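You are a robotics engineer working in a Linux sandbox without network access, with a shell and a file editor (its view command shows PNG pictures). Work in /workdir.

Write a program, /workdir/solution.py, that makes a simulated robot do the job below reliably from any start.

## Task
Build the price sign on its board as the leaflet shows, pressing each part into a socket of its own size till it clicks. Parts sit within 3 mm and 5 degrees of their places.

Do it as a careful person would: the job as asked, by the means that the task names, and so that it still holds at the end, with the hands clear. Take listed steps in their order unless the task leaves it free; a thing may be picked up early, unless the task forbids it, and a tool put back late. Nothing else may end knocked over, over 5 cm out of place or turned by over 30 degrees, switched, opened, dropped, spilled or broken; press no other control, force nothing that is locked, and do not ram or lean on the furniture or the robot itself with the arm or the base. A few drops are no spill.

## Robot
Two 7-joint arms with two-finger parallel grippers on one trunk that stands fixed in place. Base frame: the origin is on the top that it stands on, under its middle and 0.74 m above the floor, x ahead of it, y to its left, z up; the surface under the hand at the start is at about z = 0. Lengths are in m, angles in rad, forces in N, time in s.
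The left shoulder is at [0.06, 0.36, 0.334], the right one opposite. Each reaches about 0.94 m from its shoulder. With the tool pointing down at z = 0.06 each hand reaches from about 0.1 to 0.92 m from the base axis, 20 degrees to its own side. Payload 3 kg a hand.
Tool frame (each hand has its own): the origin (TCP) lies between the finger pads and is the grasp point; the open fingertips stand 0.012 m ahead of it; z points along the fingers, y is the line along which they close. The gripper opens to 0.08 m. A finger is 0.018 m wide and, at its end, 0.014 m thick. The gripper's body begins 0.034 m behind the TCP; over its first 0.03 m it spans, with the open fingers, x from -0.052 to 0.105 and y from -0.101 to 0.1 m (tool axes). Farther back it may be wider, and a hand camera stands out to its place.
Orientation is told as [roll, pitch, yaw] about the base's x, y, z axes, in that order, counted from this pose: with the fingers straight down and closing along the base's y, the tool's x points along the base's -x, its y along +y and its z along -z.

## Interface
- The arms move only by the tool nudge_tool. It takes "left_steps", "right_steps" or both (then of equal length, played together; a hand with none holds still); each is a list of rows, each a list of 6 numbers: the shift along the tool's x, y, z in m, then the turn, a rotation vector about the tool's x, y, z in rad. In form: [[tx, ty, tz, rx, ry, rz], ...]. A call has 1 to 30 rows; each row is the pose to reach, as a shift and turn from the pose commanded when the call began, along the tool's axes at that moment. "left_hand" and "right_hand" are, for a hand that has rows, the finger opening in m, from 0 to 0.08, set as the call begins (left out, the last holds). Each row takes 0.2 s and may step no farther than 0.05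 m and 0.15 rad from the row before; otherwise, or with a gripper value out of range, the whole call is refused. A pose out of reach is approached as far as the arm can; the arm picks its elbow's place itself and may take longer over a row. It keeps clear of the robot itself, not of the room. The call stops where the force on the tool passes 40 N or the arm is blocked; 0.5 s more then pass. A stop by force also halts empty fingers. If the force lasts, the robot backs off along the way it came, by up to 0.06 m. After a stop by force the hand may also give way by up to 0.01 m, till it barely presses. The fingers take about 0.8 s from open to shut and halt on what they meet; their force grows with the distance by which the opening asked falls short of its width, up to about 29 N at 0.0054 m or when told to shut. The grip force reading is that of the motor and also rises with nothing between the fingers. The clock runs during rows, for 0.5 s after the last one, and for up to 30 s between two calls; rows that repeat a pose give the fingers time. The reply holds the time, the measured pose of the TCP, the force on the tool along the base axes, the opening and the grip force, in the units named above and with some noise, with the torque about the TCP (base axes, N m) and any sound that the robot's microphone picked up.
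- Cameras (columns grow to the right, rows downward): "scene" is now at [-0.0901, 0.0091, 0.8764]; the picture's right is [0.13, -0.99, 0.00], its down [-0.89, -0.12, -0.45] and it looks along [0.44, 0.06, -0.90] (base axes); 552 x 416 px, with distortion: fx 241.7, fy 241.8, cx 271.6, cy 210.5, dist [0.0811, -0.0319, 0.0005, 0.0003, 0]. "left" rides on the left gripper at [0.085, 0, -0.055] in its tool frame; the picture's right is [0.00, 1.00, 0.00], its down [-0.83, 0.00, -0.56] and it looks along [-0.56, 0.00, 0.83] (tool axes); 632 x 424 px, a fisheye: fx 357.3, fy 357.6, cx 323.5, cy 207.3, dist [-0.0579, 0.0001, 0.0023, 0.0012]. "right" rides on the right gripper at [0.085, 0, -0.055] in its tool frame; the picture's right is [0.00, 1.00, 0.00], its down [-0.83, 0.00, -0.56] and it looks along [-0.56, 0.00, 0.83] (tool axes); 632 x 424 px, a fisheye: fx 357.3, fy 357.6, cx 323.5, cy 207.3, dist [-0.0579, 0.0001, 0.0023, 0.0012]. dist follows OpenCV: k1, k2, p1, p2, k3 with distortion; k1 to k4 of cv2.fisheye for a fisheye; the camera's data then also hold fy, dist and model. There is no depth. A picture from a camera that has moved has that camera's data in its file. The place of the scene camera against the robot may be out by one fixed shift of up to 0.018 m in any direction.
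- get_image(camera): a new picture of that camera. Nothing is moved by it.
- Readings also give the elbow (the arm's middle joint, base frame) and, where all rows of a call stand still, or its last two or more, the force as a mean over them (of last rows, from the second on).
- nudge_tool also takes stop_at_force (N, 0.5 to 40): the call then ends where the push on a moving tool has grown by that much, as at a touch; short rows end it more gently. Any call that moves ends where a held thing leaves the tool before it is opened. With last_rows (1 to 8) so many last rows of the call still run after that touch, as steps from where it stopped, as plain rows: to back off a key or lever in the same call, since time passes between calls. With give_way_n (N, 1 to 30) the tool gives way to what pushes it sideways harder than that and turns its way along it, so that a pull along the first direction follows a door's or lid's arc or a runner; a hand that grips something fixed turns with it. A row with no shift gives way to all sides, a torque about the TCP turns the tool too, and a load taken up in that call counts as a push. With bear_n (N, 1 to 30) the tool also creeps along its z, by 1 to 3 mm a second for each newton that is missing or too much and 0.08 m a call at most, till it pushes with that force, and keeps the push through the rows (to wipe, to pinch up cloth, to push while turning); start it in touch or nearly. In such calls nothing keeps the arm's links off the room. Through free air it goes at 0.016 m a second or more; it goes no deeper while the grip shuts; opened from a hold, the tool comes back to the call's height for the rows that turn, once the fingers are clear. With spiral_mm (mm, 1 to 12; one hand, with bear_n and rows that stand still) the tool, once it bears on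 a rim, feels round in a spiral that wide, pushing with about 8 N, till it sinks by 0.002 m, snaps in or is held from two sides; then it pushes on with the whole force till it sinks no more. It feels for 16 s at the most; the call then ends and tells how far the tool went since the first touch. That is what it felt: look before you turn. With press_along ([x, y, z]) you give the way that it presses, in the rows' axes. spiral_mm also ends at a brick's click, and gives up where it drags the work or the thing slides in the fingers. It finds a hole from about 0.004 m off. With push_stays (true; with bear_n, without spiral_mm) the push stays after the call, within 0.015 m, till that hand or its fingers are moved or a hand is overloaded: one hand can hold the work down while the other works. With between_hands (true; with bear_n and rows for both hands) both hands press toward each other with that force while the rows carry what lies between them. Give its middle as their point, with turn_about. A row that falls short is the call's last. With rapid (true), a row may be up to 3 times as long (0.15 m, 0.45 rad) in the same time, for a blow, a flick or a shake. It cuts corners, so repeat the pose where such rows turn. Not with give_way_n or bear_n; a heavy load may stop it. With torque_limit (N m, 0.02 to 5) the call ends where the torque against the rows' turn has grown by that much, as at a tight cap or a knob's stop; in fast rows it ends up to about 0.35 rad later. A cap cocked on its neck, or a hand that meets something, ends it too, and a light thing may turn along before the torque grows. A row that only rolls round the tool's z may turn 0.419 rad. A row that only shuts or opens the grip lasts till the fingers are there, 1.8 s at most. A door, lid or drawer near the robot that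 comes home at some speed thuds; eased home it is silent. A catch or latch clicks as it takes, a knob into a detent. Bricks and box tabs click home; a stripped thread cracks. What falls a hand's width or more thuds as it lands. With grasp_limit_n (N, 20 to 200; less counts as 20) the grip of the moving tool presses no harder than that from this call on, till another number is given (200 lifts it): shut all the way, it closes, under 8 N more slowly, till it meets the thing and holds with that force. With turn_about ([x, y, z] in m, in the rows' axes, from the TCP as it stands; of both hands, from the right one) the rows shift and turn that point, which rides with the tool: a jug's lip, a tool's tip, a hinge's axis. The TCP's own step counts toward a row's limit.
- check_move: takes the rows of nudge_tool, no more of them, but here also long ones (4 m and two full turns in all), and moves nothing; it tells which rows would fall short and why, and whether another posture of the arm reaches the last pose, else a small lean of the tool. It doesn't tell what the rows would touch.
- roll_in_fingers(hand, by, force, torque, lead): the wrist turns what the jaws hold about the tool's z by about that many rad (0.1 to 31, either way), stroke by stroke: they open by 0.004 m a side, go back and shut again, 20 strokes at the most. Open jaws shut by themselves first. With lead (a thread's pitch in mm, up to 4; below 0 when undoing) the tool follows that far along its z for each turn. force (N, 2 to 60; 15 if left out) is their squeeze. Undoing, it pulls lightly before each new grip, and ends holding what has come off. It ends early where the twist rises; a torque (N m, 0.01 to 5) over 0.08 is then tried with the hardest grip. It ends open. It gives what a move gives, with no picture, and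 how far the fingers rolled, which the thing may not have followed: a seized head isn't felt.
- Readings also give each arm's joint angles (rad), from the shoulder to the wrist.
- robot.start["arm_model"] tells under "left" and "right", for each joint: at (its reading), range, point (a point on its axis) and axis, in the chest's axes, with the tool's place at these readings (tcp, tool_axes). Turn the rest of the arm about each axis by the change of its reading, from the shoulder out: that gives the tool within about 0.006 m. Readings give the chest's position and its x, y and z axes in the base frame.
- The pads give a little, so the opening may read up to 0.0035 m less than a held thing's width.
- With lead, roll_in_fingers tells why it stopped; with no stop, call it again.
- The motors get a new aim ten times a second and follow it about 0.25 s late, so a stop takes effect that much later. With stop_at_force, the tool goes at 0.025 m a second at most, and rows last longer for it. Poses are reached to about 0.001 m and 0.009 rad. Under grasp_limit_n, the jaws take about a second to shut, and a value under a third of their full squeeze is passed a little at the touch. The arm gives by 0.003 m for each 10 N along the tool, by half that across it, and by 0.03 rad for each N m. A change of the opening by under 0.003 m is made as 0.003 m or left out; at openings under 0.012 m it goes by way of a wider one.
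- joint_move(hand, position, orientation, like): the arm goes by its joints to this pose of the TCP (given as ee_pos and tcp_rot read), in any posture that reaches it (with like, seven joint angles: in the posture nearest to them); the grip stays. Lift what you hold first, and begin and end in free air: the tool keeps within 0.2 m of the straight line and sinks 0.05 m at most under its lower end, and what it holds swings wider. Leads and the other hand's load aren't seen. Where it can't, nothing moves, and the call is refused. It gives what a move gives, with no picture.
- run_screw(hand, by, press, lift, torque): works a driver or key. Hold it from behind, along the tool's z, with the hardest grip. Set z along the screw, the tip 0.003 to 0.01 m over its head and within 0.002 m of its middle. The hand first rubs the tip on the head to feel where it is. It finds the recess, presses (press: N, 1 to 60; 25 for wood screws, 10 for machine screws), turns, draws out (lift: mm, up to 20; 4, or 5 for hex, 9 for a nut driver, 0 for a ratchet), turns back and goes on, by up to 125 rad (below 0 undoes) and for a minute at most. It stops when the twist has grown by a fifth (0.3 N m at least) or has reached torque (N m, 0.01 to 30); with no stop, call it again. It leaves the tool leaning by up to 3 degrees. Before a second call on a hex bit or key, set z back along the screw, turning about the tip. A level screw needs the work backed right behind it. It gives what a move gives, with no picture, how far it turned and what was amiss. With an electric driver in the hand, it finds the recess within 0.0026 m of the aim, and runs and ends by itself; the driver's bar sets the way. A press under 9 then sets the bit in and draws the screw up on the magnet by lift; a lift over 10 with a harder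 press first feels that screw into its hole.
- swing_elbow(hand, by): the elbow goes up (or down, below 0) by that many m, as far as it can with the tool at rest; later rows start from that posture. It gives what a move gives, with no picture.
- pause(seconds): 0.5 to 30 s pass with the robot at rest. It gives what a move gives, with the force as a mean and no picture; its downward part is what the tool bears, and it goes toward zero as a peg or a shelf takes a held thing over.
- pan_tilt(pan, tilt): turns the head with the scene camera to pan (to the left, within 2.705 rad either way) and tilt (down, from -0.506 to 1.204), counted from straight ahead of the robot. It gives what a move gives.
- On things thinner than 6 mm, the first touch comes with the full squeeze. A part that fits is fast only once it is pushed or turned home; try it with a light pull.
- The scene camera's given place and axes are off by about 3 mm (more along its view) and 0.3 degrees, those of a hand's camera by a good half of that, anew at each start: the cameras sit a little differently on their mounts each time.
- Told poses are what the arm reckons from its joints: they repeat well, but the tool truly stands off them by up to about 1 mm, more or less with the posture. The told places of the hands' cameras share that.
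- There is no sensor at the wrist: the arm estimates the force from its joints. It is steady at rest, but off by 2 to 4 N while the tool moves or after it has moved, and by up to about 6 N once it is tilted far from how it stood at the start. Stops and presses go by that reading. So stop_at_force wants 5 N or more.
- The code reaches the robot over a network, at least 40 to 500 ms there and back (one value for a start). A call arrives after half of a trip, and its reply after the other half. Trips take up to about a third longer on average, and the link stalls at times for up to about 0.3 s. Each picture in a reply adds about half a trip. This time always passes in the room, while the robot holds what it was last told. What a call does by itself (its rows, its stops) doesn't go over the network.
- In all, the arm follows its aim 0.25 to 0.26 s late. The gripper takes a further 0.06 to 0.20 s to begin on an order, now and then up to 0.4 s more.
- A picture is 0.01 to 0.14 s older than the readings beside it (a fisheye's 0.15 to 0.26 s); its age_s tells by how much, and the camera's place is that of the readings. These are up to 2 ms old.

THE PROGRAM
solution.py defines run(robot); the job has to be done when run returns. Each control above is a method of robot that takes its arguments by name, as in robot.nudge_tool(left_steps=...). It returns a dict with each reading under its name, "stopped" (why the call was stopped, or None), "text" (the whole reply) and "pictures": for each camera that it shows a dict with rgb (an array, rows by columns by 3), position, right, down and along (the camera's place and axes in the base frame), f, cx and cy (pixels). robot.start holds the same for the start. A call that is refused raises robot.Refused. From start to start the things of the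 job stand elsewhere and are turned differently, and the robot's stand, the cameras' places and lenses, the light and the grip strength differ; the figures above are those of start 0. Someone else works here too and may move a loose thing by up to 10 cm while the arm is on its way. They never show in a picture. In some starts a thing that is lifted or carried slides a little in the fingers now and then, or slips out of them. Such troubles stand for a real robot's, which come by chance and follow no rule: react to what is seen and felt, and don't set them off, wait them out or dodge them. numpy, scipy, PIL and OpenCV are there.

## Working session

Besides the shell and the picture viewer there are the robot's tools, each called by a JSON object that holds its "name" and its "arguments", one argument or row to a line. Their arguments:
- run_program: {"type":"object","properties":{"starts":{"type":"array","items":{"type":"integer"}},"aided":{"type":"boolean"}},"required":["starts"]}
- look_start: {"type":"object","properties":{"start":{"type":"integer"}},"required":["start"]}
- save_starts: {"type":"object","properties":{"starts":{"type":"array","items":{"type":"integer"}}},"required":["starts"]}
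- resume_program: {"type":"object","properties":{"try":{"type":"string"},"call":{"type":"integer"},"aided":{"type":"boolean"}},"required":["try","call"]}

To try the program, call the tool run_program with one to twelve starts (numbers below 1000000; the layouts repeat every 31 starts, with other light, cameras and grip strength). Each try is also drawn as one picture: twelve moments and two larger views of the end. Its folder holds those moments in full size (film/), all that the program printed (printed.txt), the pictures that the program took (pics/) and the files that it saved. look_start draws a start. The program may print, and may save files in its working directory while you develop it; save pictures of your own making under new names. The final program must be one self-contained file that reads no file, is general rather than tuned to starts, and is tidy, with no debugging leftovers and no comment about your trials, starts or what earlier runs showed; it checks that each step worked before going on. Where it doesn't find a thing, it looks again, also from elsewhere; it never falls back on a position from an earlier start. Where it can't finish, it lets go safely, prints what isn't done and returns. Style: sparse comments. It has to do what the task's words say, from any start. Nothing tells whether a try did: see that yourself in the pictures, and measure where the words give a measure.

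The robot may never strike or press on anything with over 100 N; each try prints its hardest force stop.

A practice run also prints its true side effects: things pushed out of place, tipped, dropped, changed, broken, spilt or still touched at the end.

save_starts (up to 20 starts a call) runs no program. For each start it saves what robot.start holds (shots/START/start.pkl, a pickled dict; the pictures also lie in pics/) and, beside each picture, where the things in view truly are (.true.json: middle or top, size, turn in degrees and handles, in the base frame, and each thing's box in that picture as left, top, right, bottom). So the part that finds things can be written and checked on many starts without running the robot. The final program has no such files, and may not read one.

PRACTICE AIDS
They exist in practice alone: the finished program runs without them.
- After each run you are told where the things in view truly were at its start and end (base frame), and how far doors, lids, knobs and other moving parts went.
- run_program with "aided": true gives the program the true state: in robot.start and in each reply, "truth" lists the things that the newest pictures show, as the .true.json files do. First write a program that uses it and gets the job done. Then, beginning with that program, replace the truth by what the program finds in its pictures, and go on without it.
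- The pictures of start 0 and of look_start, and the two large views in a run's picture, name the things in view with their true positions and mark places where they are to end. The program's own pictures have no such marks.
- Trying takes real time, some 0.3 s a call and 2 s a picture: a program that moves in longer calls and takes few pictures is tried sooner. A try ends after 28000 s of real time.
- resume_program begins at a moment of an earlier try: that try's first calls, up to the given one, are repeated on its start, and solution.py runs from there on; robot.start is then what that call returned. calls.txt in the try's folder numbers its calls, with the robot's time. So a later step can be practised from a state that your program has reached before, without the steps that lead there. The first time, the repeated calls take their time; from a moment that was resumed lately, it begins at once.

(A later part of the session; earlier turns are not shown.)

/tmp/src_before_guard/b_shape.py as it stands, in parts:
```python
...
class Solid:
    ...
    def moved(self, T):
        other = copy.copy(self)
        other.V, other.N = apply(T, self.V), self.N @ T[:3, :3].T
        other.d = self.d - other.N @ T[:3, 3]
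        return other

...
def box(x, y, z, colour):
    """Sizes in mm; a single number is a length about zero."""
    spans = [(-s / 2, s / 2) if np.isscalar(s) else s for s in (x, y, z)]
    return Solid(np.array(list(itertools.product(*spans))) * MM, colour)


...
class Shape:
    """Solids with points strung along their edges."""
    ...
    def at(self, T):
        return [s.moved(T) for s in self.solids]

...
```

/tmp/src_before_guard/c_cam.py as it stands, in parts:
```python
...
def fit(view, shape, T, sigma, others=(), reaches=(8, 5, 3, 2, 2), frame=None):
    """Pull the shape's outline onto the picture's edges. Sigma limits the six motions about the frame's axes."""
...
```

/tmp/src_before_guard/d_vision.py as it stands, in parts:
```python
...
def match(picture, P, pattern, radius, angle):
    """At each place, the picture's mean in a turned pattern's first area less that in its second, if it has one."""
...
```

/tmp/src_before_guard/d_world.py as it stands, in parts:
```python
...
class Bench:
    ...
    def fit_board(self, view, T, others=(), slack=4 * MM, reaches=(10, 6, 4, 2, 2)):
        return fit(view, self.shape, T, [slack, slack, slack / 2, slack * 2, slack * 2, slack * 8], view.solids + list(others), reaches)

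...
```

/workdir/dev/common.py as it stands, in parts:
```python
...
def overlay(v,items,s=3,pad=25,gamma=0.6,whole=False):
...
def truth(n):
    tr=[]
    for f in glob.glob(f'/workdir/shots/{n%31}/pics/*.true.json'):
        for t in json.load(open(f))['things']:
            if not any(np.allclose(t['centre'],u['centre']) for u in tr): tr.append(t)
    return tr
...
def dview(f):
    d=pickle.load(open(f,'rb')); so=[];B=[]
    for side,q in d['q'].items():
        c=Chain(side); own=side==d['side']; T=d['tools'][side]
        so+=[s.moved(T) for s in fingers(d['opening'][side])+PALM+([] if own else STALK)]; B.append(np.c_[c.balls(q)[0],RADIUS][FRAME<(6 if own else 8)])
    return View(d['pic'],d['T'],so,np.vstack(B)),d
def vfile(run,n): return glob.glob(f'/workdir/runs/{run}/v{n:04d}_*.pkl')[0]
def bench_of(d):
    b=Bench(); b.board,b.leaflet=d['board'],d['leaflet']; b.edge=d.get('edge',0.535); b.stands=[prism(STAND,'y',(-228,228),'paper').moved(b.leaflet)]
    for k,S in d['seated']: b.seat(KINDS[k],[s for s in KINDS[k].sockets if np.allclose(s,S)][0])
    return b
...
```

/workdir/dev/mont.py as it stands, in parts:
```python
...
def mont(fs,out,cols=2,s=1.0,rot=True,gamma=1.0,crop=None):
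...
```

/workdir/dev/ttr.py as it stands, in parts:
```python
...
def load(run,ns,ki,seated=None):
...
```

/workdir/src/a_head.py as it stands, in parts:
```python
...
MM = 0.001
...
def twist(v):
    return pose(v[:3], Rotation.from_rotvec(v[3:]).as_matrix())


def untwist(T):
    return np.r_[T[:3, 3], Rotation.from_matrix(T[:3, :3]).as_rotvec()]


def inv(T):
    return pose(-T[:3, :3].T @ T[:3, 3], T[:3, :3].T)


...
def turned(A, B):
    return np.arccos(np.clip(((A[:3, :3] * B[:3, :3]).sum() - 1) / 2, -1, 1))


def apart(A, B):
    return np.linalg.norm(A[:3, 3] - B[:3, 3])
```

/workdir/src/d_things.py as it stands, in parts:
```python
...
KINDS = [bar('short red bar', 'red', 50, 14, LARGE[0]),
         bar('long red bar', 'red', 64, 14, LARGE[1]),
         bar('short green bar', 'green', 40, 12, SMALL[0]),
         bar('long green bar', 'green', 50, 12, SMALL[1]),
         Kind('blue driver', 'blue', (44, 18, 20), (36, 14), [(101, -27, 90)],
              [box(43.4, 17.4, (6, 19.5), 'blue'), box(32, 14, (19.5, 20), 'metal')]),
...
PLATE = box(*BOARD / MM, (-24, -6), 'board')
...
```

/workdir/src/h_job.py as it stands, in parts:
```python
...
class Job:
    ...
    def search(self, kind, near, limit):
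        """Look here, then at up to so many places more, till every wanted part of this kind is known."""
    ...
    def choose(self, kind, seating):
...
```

View /workdir/dev/m0.png

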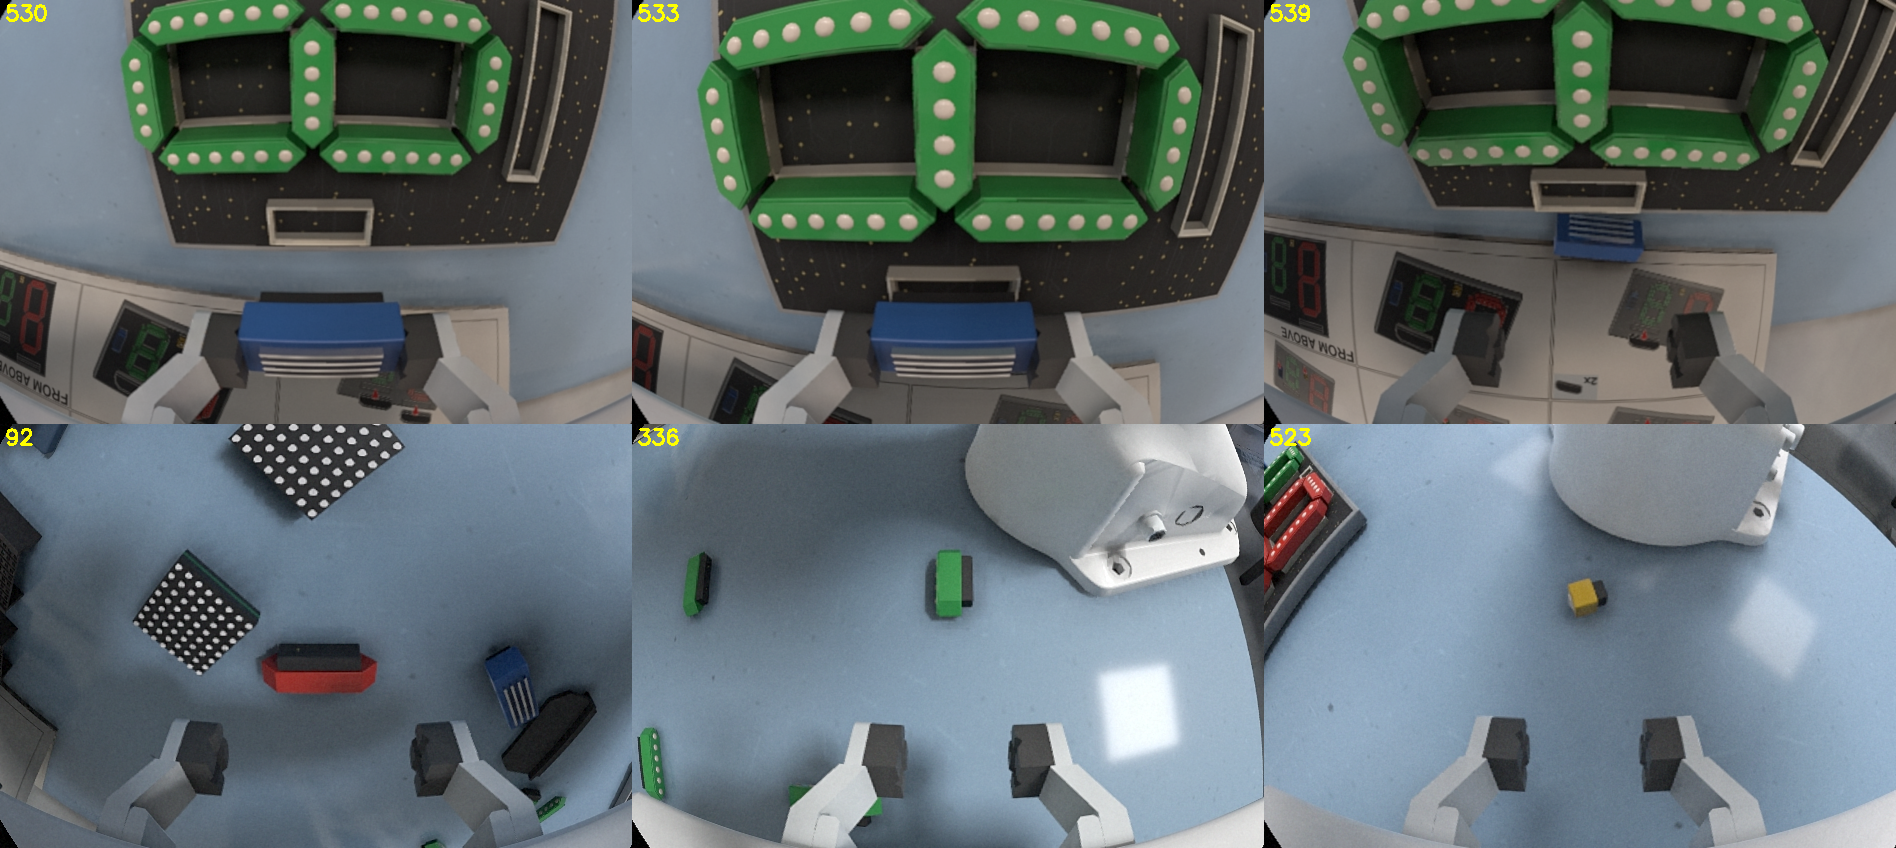

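```bash
cd /workdir; cat src/c_cam.py; cat > dev/locs.py <<'E'
import re,glob,sys,numpy as np
for f in sorted(sum((glob.glob(f'/workdir/runs/{p}/log.txt') for p in sys.argv[1:]),[])):
    kind='';n=0
    for l in open(f):
        m=re.match(r'(\d+) \[',l); n=int(m[1]) if m else n
        m=re.search(r'# choose.*cost \S+ (.*?)/',l); kind=m[1] if m else kind
        m=re.search(r'# locate \S+ (\S+) n=(\d+) \[(.*)\]',l)
        if m:
            v=np.array(m[3].split(),float)
            if abs(v[3:]).max()>70 or abs(v[:3]).max()>2.5: print(f.split('/')[3],n,kind,m[1],m[2],v.round(1).tolist())
E
python3 dev/locs.py '026_*' '031_*'; grep -c '# locate' runs/031_*/log.txt | head -3
```

```text
# ---------------------------------------------------------------- pictures

class View:
    """A picture with its camera. Colours are taken relative to the table's."""

    def __init__(self, pic, T=None, solids=(), balls=()):
        self.pic, self.rgb = pic, np.asarray(pic['rgb'], np.float32)
        self.size = np.array(self.rgb.shape[1::-1])
        self.T = aimed(pic['position'], pic['along'], pic['right']) if T is None else T
        self.solids, self.balls, self.cache = list(solids), balls, {}
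        r, g, b = np.log(cv2.blur(self.rgb, (3, 3))[::4, ::4].reshape(-1, 3).T + 4)
        table = (b - r > 0.14) & (b - r < 0.6) & (abs(g - (r + b) / 2) < 0.12) & (b > 4)
        tint = np.exp(np.median([r[table], g[table], b[table]], axis=1)) if table.mean() > 0.03 else (90, 108, 126)
        self.tinted = self.rgb / np.float32(tint)
        self.even = self.tinted / np.maximum(cv2.blur(self.tinted.mean(2), (61, 61)), 0.4)[..., None]

    @property
    def eye(self):
        return self.T[:3, 3]

    def project(self, P):
        q = (np.asarray(P) - self.eye) @ self.T[:3, :3]
        c, k = self.pic, self.pic['dist']
        if c['model'] == 'fisheye':
            r = np.hypot(q[..., 0], q[..., 1]) + 1e-12
            t = np.minimum(np.arctan2(r, q[..., 2]), 1.5)
            g = t * np.polyval([k[3], k[2], k[1], k[0], 1], t * t) / r
            x, y = q[..., 0] * g, q[..., 1] * g
        else:
            x, y = (q[..., i] / np.maximum(q[..., 2], 1e-3) for i in (0, 1))
            r2 = np.minimum(x * x + y * y, 2.5)
            g = np.polyval([k[4], k[1], k[0], 1], r2)
            x, y = x * g + 2 * k[2] * x * y + k[3] * (r2 + 2 * x * x), y * g + k[2] * (r2 + 2 * y * y) + 2 * k[3] * x * y
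        return np.stack([c['f'] * x + c['cx'], c['fy'] * y + c['cy']], -1)

    def rays(self, uv):
        c = self.pic
        K = np.array([[c['f'], 0, c['cx']], [0, c['fy'], c['cy']], [0, 0, 1]])
        undo = cv2.fisheye.undistortPoints if c['model'] == 'fisheye' else cv2.undistortPoints
        xy = undo(np.array(uv, float).reshape(-1, 1, 2), K, np.array(c['dist'], float))[:, 0]
        return unit(np.c_[xy, np.ones(len(xy))]) @ self.T[:3, :3].T

    def ground(self, uv, z=0.0):
        d = self.rays(uv)
        return self.eye + d * ((z - self.eye[2]) / np.minimum(d[:, 2], -1e-3))[:, None]

    def holds(self, uv, margin=2):
        return ((uv > margin) & (uv < self.size - 1 - margin)).all(-1)

    def shows(self, P, solids=()):
        """Which of these points lie in the picture, hidden neither by the robot nor by these solids."""
        far, rays = np.linalg.norm(P - self.eye, axis=1), unit(P - self.eye)
        free = self.holds(self.project(P), 6) & (rays @ self.T[:3, 2] > 0.56)
        for ball in self.balls:
            along = np.clip(rays @ (ball[:3] - self.eye), 0, far)
            free &= np.linalg.norm(self.eye + rays * along[:, None] - ball[:3], axis=1) > ball[3]
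        free[free] = first_hit(self.solids + list(solids), self.eye, rays[free])[0] > far[free]
        return free

    def signal(self, colour):
        """A picture that is high on things of this colour."""
        if colour not in self.cache:
            source = chroma(self.tinted) if colour == 'blue' else self.even
            self.cache[colour] = cv2.GaussianBlur(source @ np.float32(SIGNAL[colour]), (0, 0), 0.7)
        return self.cache[colour]


SIGNAL = {'red': (0.8, -0.8, 0), 'green': (-0.8, 1.6, -0.8), 'yellow': (0.2, 0.7, -1), 'blue': (-1, -2.5, 3.5),
          'black': (-0.2, -0.5, -0.8), 'white': (0.3, 0.3, 0.3), 'pad': (-0.2, -0.5, -0.8)}


def chroma(picture):
    return picture / (picture.sum(-1, keepdims=True) + 0.2)


def sample(img, uv):
    return ndimage.map_coordinates(img, [uv[..., 1], uv[..., 0]], order=1, mode='nearest')


def first_hit(solids, eye, rays, miss=9.0):
    """The distance along each ray to the nearest solid, and its colour."""
    depth, colour = np.full(len(rays), float(miss)), np.full(len(rays), '', 'U6')
    for s in solids:
        corners = unit(s.V - eye)
        axis = corners.mean(0)
        cone = (corners @ axis).min()
        near = np.flatnonzero((rays @ axis >= cone) | (cone <= 0))
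        if len(near):
            d = s.depth(eye, rays[near])
            colour[near[d < depth[near]]] = s.colour
            depth[near] = np.minimum(depth[near], d)
    return depth, colour


def outline(view, shape, T, others=()):
    """Edge points where the shape is seen against another colour, their outward normals and signals."""
    eye = apply(inv(T), view.eye)
    look = unit(shape.P - eye)
    keep = (look * shape.n1).sum(1) * (look * shape.n2).sum(1) < 0
    keep &= view.holds(view.project(apply(T, shape.P)), 4) & (abs((look * shape.along).sum(1)) < 0.97)
    P, colour = shape.P[keep], shape.colour[keep]
    out = unit(np.cross(look[keep], shape.along[keep]))
    out *= np.sign((out * (shape.n1 + shape.n2)[keep]).sum(1))[:, None]
    far = np.linalg.norm(P - eye, axis=1)
    solids = shape.solids + [s.moved(inv(T)) for s in others]
    depth, inner = first_hit(solids, eye, unit(P - 0.03 * MM * out - eye))
    behind, outer = first_hit(solids, eye, unit(P + out * far[:, None] / 250 - eye))
    ok = (depth > far - MM) & (inner == colour) & (outer != colour)
    ok &= ~np.isin(outer, ('hand', 'pad', 'metal')) | (behind > far + 5 * MM)
    ok &= ~((colour == 'black') & np.isin(outer, ('pad', 'board')))
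    P, out, colour, outer = P[ok], out[ok], colour[ok], outer[ok]
    uv = view.project(apply(T, P))
    along = unit(view.project(apply(T, P + 0.1 * MM * shape.along[keep][ok])) - uv)
    normal = along[:, ::-1] * [1, -1]
    normal *= np.sign((normal * (view.project(apply(T, P + 0.1 * MM * out)) - uv)).sum(1))[:, None]
    flip = (colour == 'black') & np.isin(outer, ('red', 'green', 'yellow'))
    normal[flip] *= -1
    return P, normal, np.where(flip, outer, colour)


def find_edges(view, uv, normal, colour, reach):
    """Offset along each normal of the nearest strong fall in that colour's signal, and its steepness."""
    s = np.arange(-reach - 1.5, reach + 1.6, 0.5)
    profile = np.zeros((len(uv), len(s)))
    for c in set(colour):
        m = colour == c
        profile[m] = sample(view.signal(c), uv[m, None] + s[:, None] * normal[m, None])
    fall, s = (profile[:, :-4] - profile[:, 4:]) / 2, s[2:-2]
    peak = (fall[:, 1:-1] >= fall[:, :-2]) & (fall[:, 1:-1] >= fall[:, 2:])
    score = fall[:, 1:-1] * peak * np.exp(-0.5 * (s[1:-1] / reach) ** 2)
    i, k = np.arange(len(uv)), score.argmax(1) + 1
    a, b, c = fall[i, k - 1], fall[i, k], fall[i, k + 1]
    return s[k] + 0.25 * np.clip((a - c) / np.minimum(a - 2 * b + c, -1e-9), -1, 1), np.where(score.max(1) > 0, b, 0)


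Fit = namedtuple('Fit', 'T score count spread')


def fit(view, shape, T, sigma, others=(), reaches=(8, 5, 3, 2, 2), frame=None):
    """Pull the shape's outline onto the picture's edges. Sigma limits the six motions about the frame's axes."""
    frame = T if frame is None else frame
    sigma, x, local = np.maximum(sigma, 1e-7), np.zeros(6), inv(frame) @ T
    for reach in reaches:
        P, normal, colour = outline(view, shape, T, others)
        if len(P) < 12:
            return Fit(T, 0.0, len(P), sigma)
        uv = view.project(apply(T, P))
        offset, steep = find_edges(view, uv, normal, colour, reach)
        J = np.stack([((view.project(apply(frame @ twist(x + e) @ local, P)) - uv) * normal).sum(1) / 1e-5
                      for e in np.eye(6) * 1e-5], 1)
        trust, step = np.clip(steep / 0.04, 0, 1) ** 2, np.zeros(6)
        for scale in (reach, reach / 2, reach / 3, reach / 4):
            w = trust / (1 + ((offset - J @ step) / scale) ** 2) ** 2
            H = J.T @ (J * w[:, None]) + np.diag(sigma ** -2.0)
            step = np.linalg.solve(H, J.T @ (w * offset) - x / sigma ** 2)
        x = x + step
        T = frame @ twist(x) @ local
    score = np.mean(trust * np.exp(-0.5 * (offset - J @ step) ** 2))
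    return Fit(T, score, len(P), np.sqrt(np.diag(np.linalg.inv(H))))


026_start32 89 short red bar 0.98 114 [-0.6, 0.8, -2.8, -10.8, -11.6, 1.2]
026_start32 556 yellow dot 0.93 62 [-0.3, 0.7, -3.1, 4.6, -0.9, -3.3]
026_start33 603 yellow dot 0.95 71 [1.7, -0.8, -3.4, 3.7, 7.4, -6.8]
026_start34 597 yellow dot 0.95 69 [1.4, 0.1, -2.9, -1.2, 6.1, -0.4]
026_start35 96 short red bar 0.98 116 [-1.0, 0.5, -2.5, -1.4, -8.0, -0.9]
026_start35 428 long green bar 0.83 70 [0.8, 0.0, 1.1, 2.9, -72.5, 0.9]
026_start35 507 yellow dot 0.91 62 [-0.2, 0.8, -2.7, -4.6, 0.4, -3.0]
026_start35 540 visor 0.95 178 [-1.7, 1.4, -2.5, 1.6, -0.3, -1.8]
026_start35 573 visor 0.88 181 [1.0, -0.4, -3.0, 10.3, -7.5, -2.3]
026_start37 495 blue driver 0.76 87 [0.7, 0.0, -2.7, 0.0, -12.1, -1.8]
026_start37 543 yellow dot 0.84 72 [-1.5, -1.9, -3.1, 34.4, -5.6, 1.7]
026_start38 211 long red bar 0.87 98 [0.9, 0.1, 2.6, 2.2, -9.5, 1.1]
026_start38 635 visor 0.94 159 [2.2, 0.2, -2.7, -12.4, -0.5, -0.3]
026_start39 119 long red bar 0.97 142 [-0.4, 0.7, -2.6, -2.7, -4.6, -6.5]
026_start41 524 long green bar 0.97 118 [0.8, 0.3, -2.6, -9.7, 5.8, 14.6]
026_start41 719 visor 0.94 158 [-1.7, -0.4, -3.4, 5.8, 24.8, -3.4]
026_start45 361 short green bar 0.94 97 [0.0, -2.6, -1.6, 133.4, 4.2, 11.5]
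026_start45 576 yellow dot 0.57 28 [-3.6, -0.0, 0.8, -0.5, 232.5, -0.4]
026_start45 610 visor 0.87 167 [1.0, -2.8, -1.8, -2.3, -40.4, 8.6]
026_start46 530 blue driver 0.82 89 [2.6, 0.1, 2.0, 0.5, -29.0, -9.5]
026_start46 569 yellow dot 0.89 64 [0.4, 0.4, -2.7, -7.7, 2.1, -1.1]
026_start46 612 visor 0.95 176 [1.5, -0.4, -3.2, 0.2, -9.6, -9.7]
026_start46 619 visor 0.97 168 [0.7, -0.0, 2.5, -1.6, -6.5, -1.6]
026_start49 192 long red bar 0.96 141 [-0.5, 0.8, -2.6, -3.1, 7.6, 5.2]
026_start49 632 yellow dot 0.95 67 [0.0, 0.1, -2.5, -6.0, -0.0, -1.3]
026_start50 537 yellow dot 0.63 28 [5.5, -0.0, 4.2, -0.8, -194.0, -0.4]
026_start50 595 visor 0.98 160 [-2.5, 0.1, -0.5, 0.4, 16.2, 0.9]
031_start67 464 long green bar 0.80 62 [3.7, -0.0, -2.9, 0.0, -60.3, -0.4]
031_start67 515 blue driver 0.72 88 [3.2, -0.1, 1.0, -0.0, -33.5, -15.0]
031_start67 567 visor 0.97 181 [2.9, -1.6, -1.9, -24.7, -1.7, 2.7]
031_start69 552 yellow dot 0.64 28 [-1.1, -0.0, -0.2, -0.3, -71.2, -0.4]
031_start69 570 visor 0.60 242 [1.2, -3.4, -4.8, 338.4, -11.8, 0.0]
031_start71 330 short green bar 0.93 103 [-1.0, -2.1, -2.9, 45.3, -14.2, 3.1]
031_start71 520 long green bar 0.79 68 [-0.4, 0.0, -3.0, -1.6, 0.4, -0.6]
031_start71 617 yellow dot 0.76 28 [-0.3, 0.0, -0.7, 0.2, -76.2, 0.0]
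031_start73 46 short red bar 0.92 117 [1.6, 0.8, -2.7, -19.7, 19.4, 9.6]
031_start73 516 long green bar 0.94 118 [-0.3, -0.3, -3.2, 34.3, 2.0, 1.2]
031_start73 650 yellow dot 0.95 61 [-0.0, 0.9, -3.3, 25.4, -3.5, -0.9]
031_start73 686 yellow dot 0.95 67 [-0.9, 0.2, -3.5, -4.1, -5.1, -6.2]
031_start74 280 long red bar 0.97 139 [0.3, 1.0, -3.0, -11.9, -1.4, 2.5]
031_start74 329 long red bar 0.97 144 [-0.1, -0.6, -3.0, -0.7, -17.3, -3.6]
031_start74 649 long green bar 0.95 118 [-1.2, 0.4, -3.4, 7.0, -7.0, -4.0]
031_start74 779 yellow dot 0.79 28 [-0.7, 0.0, -0.3, 0.5, -85.2, 0.2]
031_start74 801 visor 0.96 176 [-0.9, 1.7, -2.8, 10.6, -3.1, -2.2]
031_start74 848 visor 0.93 157 [-0.8, -0.0, -2.6, 16.4, 3.7, -2.8]
031_start79 522 blue driver 0.71 88 [-0.9, -0.1, 0.9, -0.2, -110.1, -2.2]
031_start79 591 visor 0.97 175 [1.6, 1.1, -2.6, 3.8, 4.9, -1.4]
031_start84 88 short red bar 0.96 72 [0.9, -0.1, -2.6, 1.2, -7.9, -1.9]
031_start84 349 short green bar 0.94 99 [1.4, 0.4, -2.8, -28.2, 15.5, 0.0]
031_start84 530 blue driver 0.69 136 [0.1, -0.9, 0.0, -87.6, -1.3, -0.7]
031_start84 533 blue driver 0.89 57 [-0.0, 5.5, -0.6, 411.6, 0.5, -0.1]
031_start84 581 blue driver 0.83 90 [-3.6, -0.1, 1.0, -3.4, 8.8, 11.4]
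031_start84 615 yellow dot 0.96 64 [1.1, 0.6, -2.9, 18.6, 5.1, -9.6]
031_start84 876 visor 0.96 177 [-1.9, -0.1, -2.6, -0.5, 14.5, -7.8]
031_start87 568 yellow dot 0.96 65 [1.4, 0.7, -2.6, 5.8, 7.4, -2.6]
031_start88 33 short red bar 0.94 120 [2.8, 0.1, -1.2, -18.3, 26.2, 1.9]
031_start88 77 short red bar 0.91 124 [3.0, -0.7, -1.2, -22.1, 23.4, -0.9]
031_start88 136 short red bar 0.91 76 [0.4, -0.1, -2.6, -0.7, 2.3, -1.3]
031_start88 251 long red bar 0.92 149 [3.5, -1.2, -2.3, -12.6, 4.8, 3.7]
031_start88 297 long red bar 0.94 123 [2.9, -0.6, -2.8, 7.6, -8.6, -3.4]
031_start88 307 long red bar 0.83 102 [-1.9, -0.0, 2.7, -5.8, 15.7, 1.4]
031_start88 622 yellow dot 0.90 66 [1.2, -0.1, -3.0, 7.4, 2.1, 4.8]
031_start88 648 visor 0.97 189 [2.7, 0.2, 0.1, 4.1, -8.2, -9.4]
031_start88 680 visor 0.97 175 [0.9, -0.3, -2.5, -10.3, 0.7, -0.3]
031_start89 520 long green bar 0.83 68 [0.8, -0.0, 1.1, -1.1, -74.0, -1.2]
031_start92 121 short red bar 0.95 118 [-1.0, -0.5, -2.8, -9.6, -1.0, -7.4]
031_start92 553 visor 0.98 162 [1.4, -0.0, -3.6, 2.3, -1.8, -3.1]
runs/031_start62/log.txt:51
runs/031_start67/log.txt:51
runs/031_start69/log.txt:51
```

```bash
cd /workdir/dev; export OMP_NUM_THREADS=1; cat mont.py; cat > t14.py <<'E'
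from common import *
ims=[]
for run,n in (('031_start84',530),('031_start84',533),('031_start79',522),('031_start67',515),('026_start45',576),('026_start50',537),('026_start35',428),('031_start67',464)):
    v,d=dview(vfile(run,n)); k,L=d['load'][d['side']]; kind=KINDS[k]; T=d['tool']@L
    others=v.solids+[PLATE.moved(d['board'])]
    sig=np.array([1.5*MM,0.3*MM,1.5*MM,0.01,0.04,0.01])
    f=fit(v,kind.shape,T,sig,others,frame=d['tool'])
    print(run,n,kind.name,'load',untwist(L)[:3]*1e3,'plain',round(f.score,2),f.count,untwist(inv(d['tool'])@f.T@inv(L))*1e3)
    ims.append(overlay(v,[(kind.shape,f.T,others)],s=3,pad=30))
mont(ims,'/workdir/dev/m0.png') if False else None
H=max(i.shape[0] for i in ims);W=max(i.shape[1] for i in ims)
ims=[np.pad(i,((0,H-i.shape[0]),(0,W-i.shape[1]),(0,0))) for i in ims]
cv2.imwrite('m0.png',np.vstack([np.hstack(ims[i:i+2]) for i in range(0,8,2)])[...,::-1])
E
python3 t14.py
```

```text
import sys,pickle,cv2,numpy as np,glob
def load(f):
    if f.endswith('.png'): return cv2.imread(f)[:,:,::-1]
    o=pickle.load(open(f,'rb')); o=o.get('pictures',None) and list(o['pictures'].values())[0] or o
    return o['rgb']
def mont(fs,out,cols=2,s=1.0,rot=True,gamma=1.0,crop=None):
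    ims=[]
    for f in fs:
        im=load(f) if isinstance(f,str) else f
        if crop: im=im[crop[1]:crop[3],crop[0]:crop[2]]
        if rot: im=im[::-1,::-1]
        im=(255*(im/255.)**gamma).astype(np.uint8)
        ims.append(cv2.resize(im,None,fx=s,fy=s,interpolation=cv2.INTER_CUBIC))
    h=max(i.shape[0] for i in ims);w=max(i.shape[1] for i in ims)
    ims=[np.pad(i,((0,h-i.shape[0]),(0,w-i.shape[1]),(0,0))) for i in ims]
    while len(ims)%cols: ims.append(ims[0]*0)
    cv2.imwrite(out,np.vstack([np.hstack(ims[i:i+cols]) for i in range(0,len(ims),cols)])[:,:,::-1])
031_start84 530 blue driver load [ 0.  0. 21.] plain 0.69 136 [  0.98   0.04   0.05  -1.31 -87.56   0.72]
031_start84 533 blue driver load [-0.86  0.06 20.97] plain 0.58 92 [ 0.71  0.   -0.63  0.5  22.36 -0.69]
031_start79 522 blue driver load [ 0.71 -0.16 20.82] plain 0.66 89 [ 1.11  0.08 -1.54 -1.71 43.12  9.73]
031_start67 515 blue driver load [ 0.  0. 21.] plain 0.72 88 [ 2.46  0.11 -1.04 -0.02 33.49 15.05]
026_start45 576 yellow dot load [ 0.  0. 21.] plain 0.51 28 [-0.49 -0.   -0.65 -0.19 -3.45  0.15]
026_start50 537 yellow dot load [ 0.  0. 21.] plain 0.58 28 [-1.1   0.   -0.79  0.09  0.41 -0.03]
026_start35 428 long green bar load [-0.39  0.   19.87] plain 0.83 70 [  0.69  -0.01  -1.    -2.74 -72.5   -0.78]
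031_start67 464 long green bar load [ 0.  0. 21.] plain 0.74 66 [ -0.86   0.09   1.12  -0.28 -16.29   1.95]
```

View /workdir/dev/m0.png

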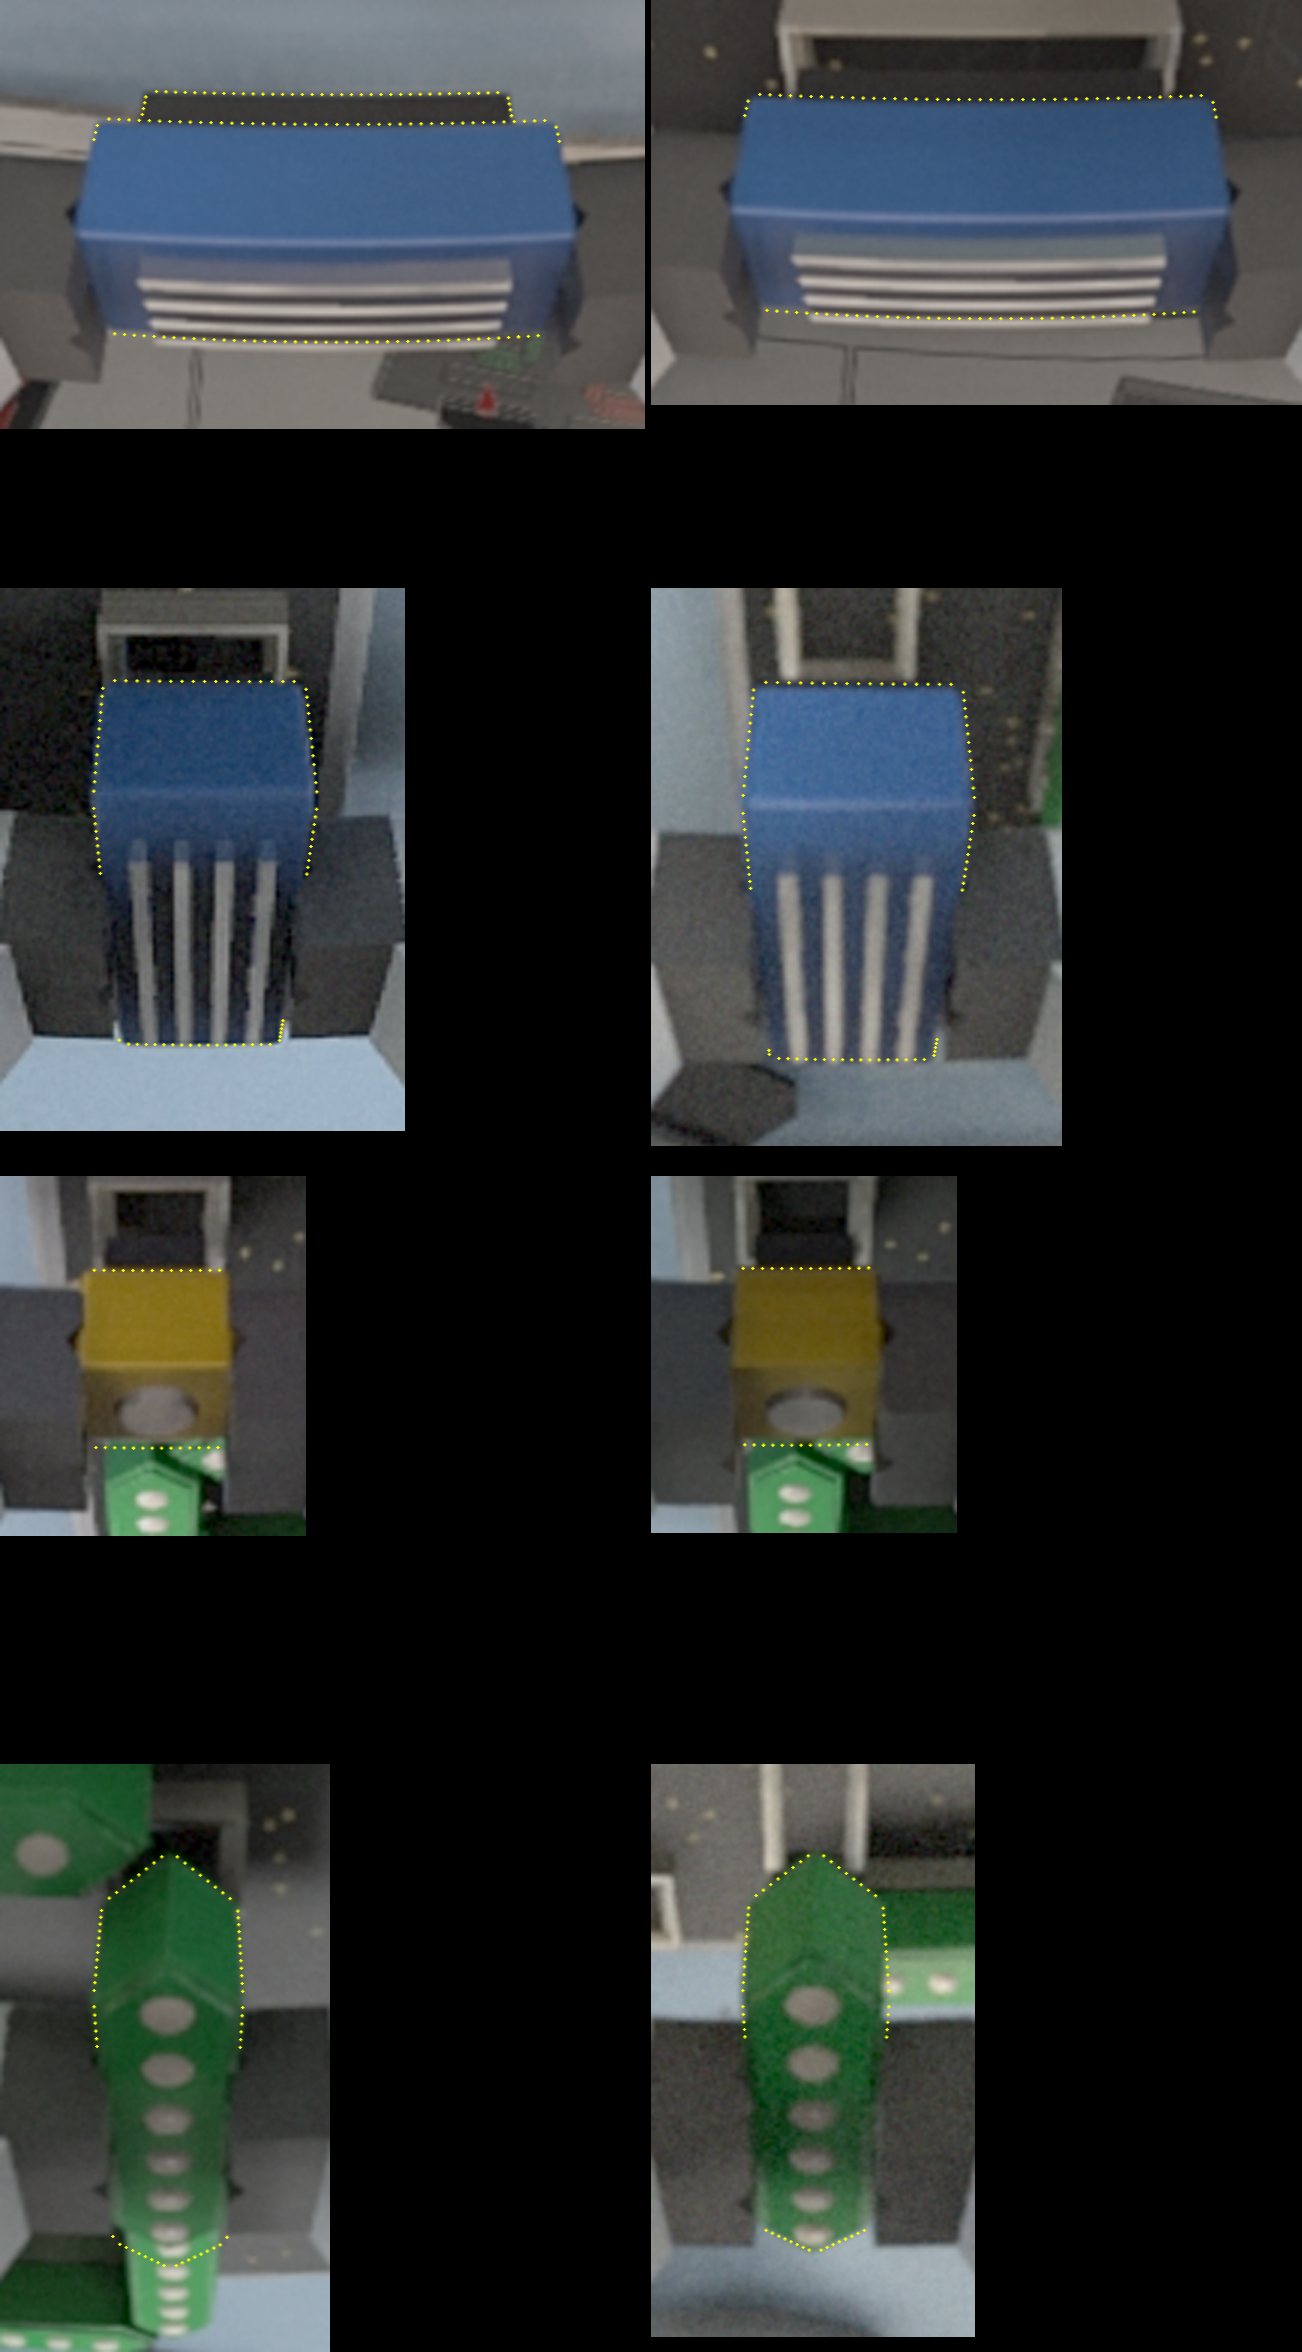

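```bash
cd /workdir/dev; export OMP_NUM_THREADS=1; cat > t15.py <<'E'
from common import *
part=int(sys.argv[1]); rng=np.random.default_rng(part)
sig=np.array([1.5*MM,0.3*MM,1.5*MM,0.01,0.04,0.01])
def cands(view,kind,T,hand,others):
    best=fit(view,kind.shape,T,sig,others,frame=hand); out=[best]
    if best.score<0.75:
        for x,z,swing in itertools.product((0,-0.005,0.005),(0,-0.004,0.004),(0,-0.25,0.25)):
            start=hand@twist([x,0,z,0,swing,0])@inv(hand)@T
            out.append(fit(view,kind.shape,start,sig*np.array([2,1,2,1,3,1]),others,(12,8,5,3,2,2),hand))
    return [(f.score,f.count,inv(hand)@f.T) for f in out]
res=[]
fs=sorted(glob.glob('/workdir/runs/031_*/v*_sight.pkl')+glob.glob('/workdir/runs/026_*/v*_sight.pkl'))
for f in fs[part::2] if 0 else fs[part*len(fs)//2:(part+1)*len(fs)//2]:
    v,d=dview(f); k,L=d['load'][d['side']]; kind=KINDS[k]
    if kind.finned: continue
    if k<2 and rng.random()<0.6: continue
    hand=d['tool']; b=bench_of(d)
    fb=b.fit_board(v,b.board,kind.shape.at(hand@L))
    old=v.solids+[PLATE.moved(fb.T)]; new=old+[s for kk,S in b.seated for s in kk.shape.at(fb.T@S)[1:]]
    r=dict(f=f,k=k,L=L,old=cands(v,kind,hand@L,hand,old),new=cands(v,kind,hand@L,hand,new))
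    if rng.random()<0.3:
        x=twist([rng.uniform(-5,5)*MM,0,rng.uniform(-4,4)*MM,0,rng.uniform(-0.3,0.3),0]); ref=r['new'][0][2]
        r['ref']=ref; r['slid']=x@ref; r['sold']=cands(v,kind,hand@x@ref,hand,old); r['snew']=cands(v,kind,hand@x@ref,hand,new)
    res.append(r)
pickle.dump(res,open(f'cache/loc{part}.pkl','wb'))
E
(time python3 t15.py 0) 2>&1 | tail -4 & (python3 t15.py 1 2>&1 | tail -3); wait
```

```text
real	3m10.517s
user	3m4.240s
sys	0m0.748s
```

```bash
cd /workdir/dev; export OMP_NUM_THREADS=1; cat > t16.py <<'E'
from common import *
R=pickle.load(open('cache/loc0.pkl','rb'))+pickle.load(open('cache/loc1.pkl','rb'))
def old(c):
    b=c[0]
    for f in c[1:]:
        if f[0]>b[0]+0.05 and f[1]>0.5*b[1]: b=f
    return b
def mk(m,k):
    def new(c):
        b=c[0]
        if len(c)==1: return b
        ok=[f for f in c[1:] if f[0]>b[0]+m and f[0]*f[1]>k*b[0]*b[1]]
        if not ok: return b
        top=max(f[0]*f[1] for f in ok)
        return min((f for f in ok if f[0]*f[1]>0.93*top),key=lambda f:turned(f[2],b[2]))
    return new
def mk2(m,k):
    def new(c):
        b=c[0]
        for f in c[1:]:
            if f[0]>b[0]+m and f[0]*f[1]>k*b[0]*b[1]: b=f
        return b
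    return new
def res(sel,c,prior):
    b=sel(c); return b[2] if b[0]>0.5 and b[1]>30 else prior
print(len(R),sum('ref' in r for r in R))
for name,sel,key in [('old',old,'old'),('old/backdrop',old,'new')]+[(f'mk {m} {k}',mk(m,k),'new') for m,k in ((0.05,1.1),(0.1,1.15),(0.15,1.2))]+[(f'mk2 {m} {k}',mk2(m,k),'new') for m,k in ((0.05,1.0),(0.05,1.1),(0.1,1.1),(0.1,1.15),(0.15,1.2))]:
    sw=np.array([turned(res(sel,r[key],r['L']),r['L']) for r in R])
    S=[r for r in R if 'ref' in r and r['k']!=5]
    e=np.array([(turned(T,r['ref']),apart(T,r['ref'])*1e3) for r in S for T in [res(sel,r['s'+key],r['slid'])]])
    print(f'{name:14} unmoved swing>0.05: {(sw>0.05).sum()} >0.1: {(sw>0.1).sum()} max {sw.max():.2f} | slid n={len(S)} ang>0.1 {(e[:,0]>0.1).sum()} ang>0.2 {(e[:,0]>0.2).sum()} pos>2mm {(e[:,1]>2).sum()} >4 {(e[:,1]>4).sum()}')
for k in range(6):
    s=np.array([r['new'][0][0] for r in R if r['k']==k]); print(k,len(s),np.percentile(s,[0,5,50]), np.percentile([r['new'][0][1] for r in R if r['k']==k],[0,5,50]))
E
python3 t16.py
```

```text
581 178
old            unmoved swing>0.05: 10 >0.1: 2 max 0.41 | slid n=165 ang>0.1 7 ang>0.2 0 pos>2mm 15 >4 2
old/backdrop   unmoved swing>0.05: 3 >0.1: 2 max 0.41 | slid n=165 ang>0.1 7 ang>0.2 1 pos>2mm 15 >4 3
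mk 0.05 1.1    unmoved swing>0.05: 2 >0.1: 1 max 0.33 | slid n=165 ang>0.1 9 ang>0.2 1 pos>2mm 19 >4 4
mk 0.1 1.15    unmoved swing>0.05: 2 >0.1: 1 max 0.33 | slid n=165 ang>0.1 9 ang>0.2 1 pos>2mm 19 >4 4
mk 0.15 1.2    unmoved swing>0.05: 1 >0.1: 0 max 0.09 | slid n=165 ang>0.1 9 ang>0.2 1 pos>2mm 19 >4 4
mk2 0.05 1.0   unmoved swing>0.05: 3 >0.1: 2 max 0.34 | slid n=165 ang>0.1 7 ang>0.2 1 pos>2mm 16 >4 4
mk2 0.05 1.1   unmoved swing>0.05: 2 >0.1: 1 max 0.34 | slid n=165 ang>0.1 7 ang>0.2 1 pos>2mm 16 >4 4
mk2 0.1 1.1    unmoved swing>0.05: 2 >0.1: 1 max 0.34 | slid n=165 ang>0.1 7 ang>0.2 1 pos>2mm 16 >4 4
mk2 0.1 1.15   unmoved swing>0.05: 2 >0.1: 1 max 0.34 | slid n=165 ang>0.1 8 ang>0.2 1 pos>2mm 17 >4 4
mk2 0.15 1.2   unmoved swing>0.05: 1 >0.1: 0 max 0.09 | slid n=165 ang>0.1 10 ang>0.2 2 pos>2mm 18 >4 4
0 53 [0.83 0.88 0.95] [68. 68. 70.]
1 87 [0.8  0.88 0.93] [71. 76. 82.]
2 144 [0.78 0.91 0.96] [54. 56. 58.]
3 192 [0.79 0.85 0.91] [50. 52. 56.]
4 56 [0.58 0.68 0.79] [84. 85. 89.]
5 49 [0.51 0.55 0.82] [28. 28. 37.]
```

```bash
cd /workdir/dev; export OMP_NUM_THREADS=1; cat > t17.py <<'E'
from common import *
R=[r for r in pickle.load(open('cache/loc0.pkl','rb'))+pickle.load(open('cache/loc1.pkl','rb')) if r['k']==4]
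sig=np.array([1.5*MM,0.3*MM,1.5*MM,0.01,0.04,0.01])
V=[]
for r in R:
    v,d=dview(r['f']); b=bench_of(d); V.append((v,d,v.solids+[PLATE.moved(b.board)]+[s for kk,S in b.seated for s in kk.shape.at(b.board@S)[1:]],r))
for top,h,fx,fy in ((19.5,20,32,14),(19.5,21.5,32,14),(20,22,32,14),(19.5,22,34,14),(19.5,23,34,13),(18,20,32,14),(20,23,34,13)):
    sh=Shape([box(36,14,(0,6),'black'),box(43.4,17.4,(6,top),'blue'),box(fx,fy,(top,h),'metal')],MM)
    F=[fit(v,sh,d['tool']@r['L'],sig,o,frame=d['tool']) for v,d,o,r in V]
    s=np.array([f.score for f in F]); sw=np.array([untwist(inv(d['tool'])@f.T@inv(r['L']))[4] for f,(v,d,o,r) in zip(F,V)])
    ends=np.array([abs(r['L'][1,0])>0.7 for *_,r in V])
    print(top,h,fx,fy,np.percentile(s[~ends],[0,5,50]),s[ends],'swing',sw[~ends].mean().round(3),sw[~ends].std().round(3),sw[ends])
for n in range(31):
    for t in truth(n):
        if 'driver' in t['name']: print(n,t['centre'][2],t['size'],end=' | ')
E
python3 t17.py
```

```text
19.5 20 32 14 [0.59 0.72 0.8 ] [0.69 0.58] swing 0.006 0.018 [-0.09  0.02]
19.5 21.5 32 14 [0.59 0.72 0.8 ] [0.88 0.87] swing 0.006 0.018 [-0.09  0.03]
20 22 32 14 [0.69 0.7  0.79] [0.85 0.78] swing 0.016 0.018 [-0.09  0.02]
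19.5 22 34 14 [0.7  0.73 0.84] [0.89 0.88] swing 0.009 0.018 [-0.09  0.02]
19.5 23 34 13 [0.7  0.75 0.85] [0.89 0.88] swing 0.009 0.018 [-0.09  0.02]
18 20 32 14 [0.66 0.68 0.77] [0.85 0.93] swing -0.028 0.02 [-0.09 -0.03]
20 23 34 13 [0.71 0.72 0.85] [0.88 0.86] swing 0.017 0.018 [-0.09  0.02]
5 0.01 [0.018, 0.044, 0.02] | 11 0.01 [0.018, 0.044, 0.02] | 20 0.01 [0.018, 0.044, 0.02] | 25 0.01 [0.018, 0.044, 0.02] | 28 0.01 [0.018, 0.044, 0.02] | 
```

```bash
cd /workdir; grep -h -o "choose.*blue driver/[012]" runs/0[23]*/log.txt | grep -o "driver/[012]" | sort | uniq -c; grep -l "choose.*blue driver/2" runs/0*/log.txt; cd dev; cat > t18.py <<'E'
from common import *
for n in range(31):
    for t in truth(n):
        if 'driver' in t['name']: print(n,t)
E
python3 t18.py | cut -c1-300; grep -n "blunt\|\.height\|shape\.V" ../src/*.py | cut -c1-150
```

```text
     21 driver/0
     61 driver/1
      2 driver/2
runs/025_start12/log.txt
5 {'name': 'blue driver', 'centre': [0.539, -0.319, 0.01], 'size': [0.018, 0.044, 0.02], 'yaw': 1.0, 'tilt': 0, 'foot_top_z': [0.0, 0.02], 'box': [340, 154, 353, 160]}
11 {'name': 'blue driver', 'centre': [0.314, 0.235, 0.01], 'size': [0.018, 0.044, 0.02], 'yaw': -179.0, 'tilt': 0, 'foot_top_z': [0.0, 0.02], 'box': [302, 195, 313, 206]}
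20 {'name': 'blue driver', 'centre': [0.105, -0.185, 0.01], 'size': [0.018, 0.044, 0.02], 'yaw': -130.0, 'tilt': 0, 'foot_top_z': [0.0, 0.02], 'box': [315, 259, 325, 272]}
25 {'name': 'blue driver', 'centre': [0.375, -0.144, 0.01], 'size': [0.018, 0.044, 0.02], 'yaw': 152.0, 'tilt': 0, 'foot_top_z': [0.0, 0.02], 'box': [315, 208, 326, 217]}
28 {'name': 'blue driver', 'centre': [0.178, -0.043, 0.01], 'size': [0.018, 0.044, 0.02], 'yaw': -171.0, 'tilt': 0, 'foot_top_z': [0.0, 0.02], 'box': [315, 263, 329, 273]}
../src/d_things.py:13:        self.length, self.width, self.height = np.array(size) * MM
../src/d_things.py:19:        self.middle = np.array([0, 0, self.height / 2])
../src/d_things.py:21:        lean = np.arctan2(self.width - self.waist, 2 * (self.height - 8.5 * MM))
../src/d_things.py:23:        self.blunt = len(self.shape.V) == 8 * len(self.shape.solids)
../src/d_things.py:28:        return shifted(T, [-x, -y, -apply(T, self.shape.V)[:, 2].min()])
../src/d_world.py:79:            return not there and in_sight(apply(old.T, old.kind.shape.V))
../src/d_y_traces.py:61:    hull = np.vstack([kind.shape.V, kind.cloud[0][::8]]) - kind.middle
../src/f_plan2.py:21:    sides = [(0, kind.waist, 0.0)] + [(np.pi / 2, kind.length, 0.3)] * int(kind.blunt and kind.length > kind.width)
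../src/g_hand.py:54:        return skin(self.opening, None if self.load is None else apply(self.load.T, self.load.kind.shape.V))
../src/h_job.py:296:        loose = [apply(p.T, p.kind.shape.V) for p in bench.loose]
../src/h_job.py:380:            grips = pinches(part, clutter, np.arange(-0.003, 0.7 * kind.height, 0.003), (0.02, 0.012, 0.006))
../src/h_job.py:410:        grips = [Grip(aimed([0, 0, kind.height + 0.012], -UP, side), 0, 0, 0) for side in np.c_[CIRCLE[::4], np.zeros(4)]]
../src/h_job.py:474:            poses = [end @ pose([0, 0, -kind.height - 0.02]), end @ pose([0, 0, 0.004])]
../src/h_job.py:477:                dark = kind.finned and self.bench.behind((poses[0] @ LENS)[:3, 3], apply(T, kind.shape.V))
../src/h_job.py:501:            if taker.slide(goal @ pose([0, 0, -kind.height])) and taker.slide(goal, stop_at_force=12) and taker.grasp(grip.width):
../src/h_job.py:511:        return not kind.finned or self.bench.behind(view.eye, apply(T, kind.shape.V)) == 0
../src/h_job.py:524:        V = apply(arm.load.T, arm.load.kind.shape.V)
../src/h_job.py:599:        tool, arm.clicked = shifted(tool, UP * (kind.height + 0.012)), False
```

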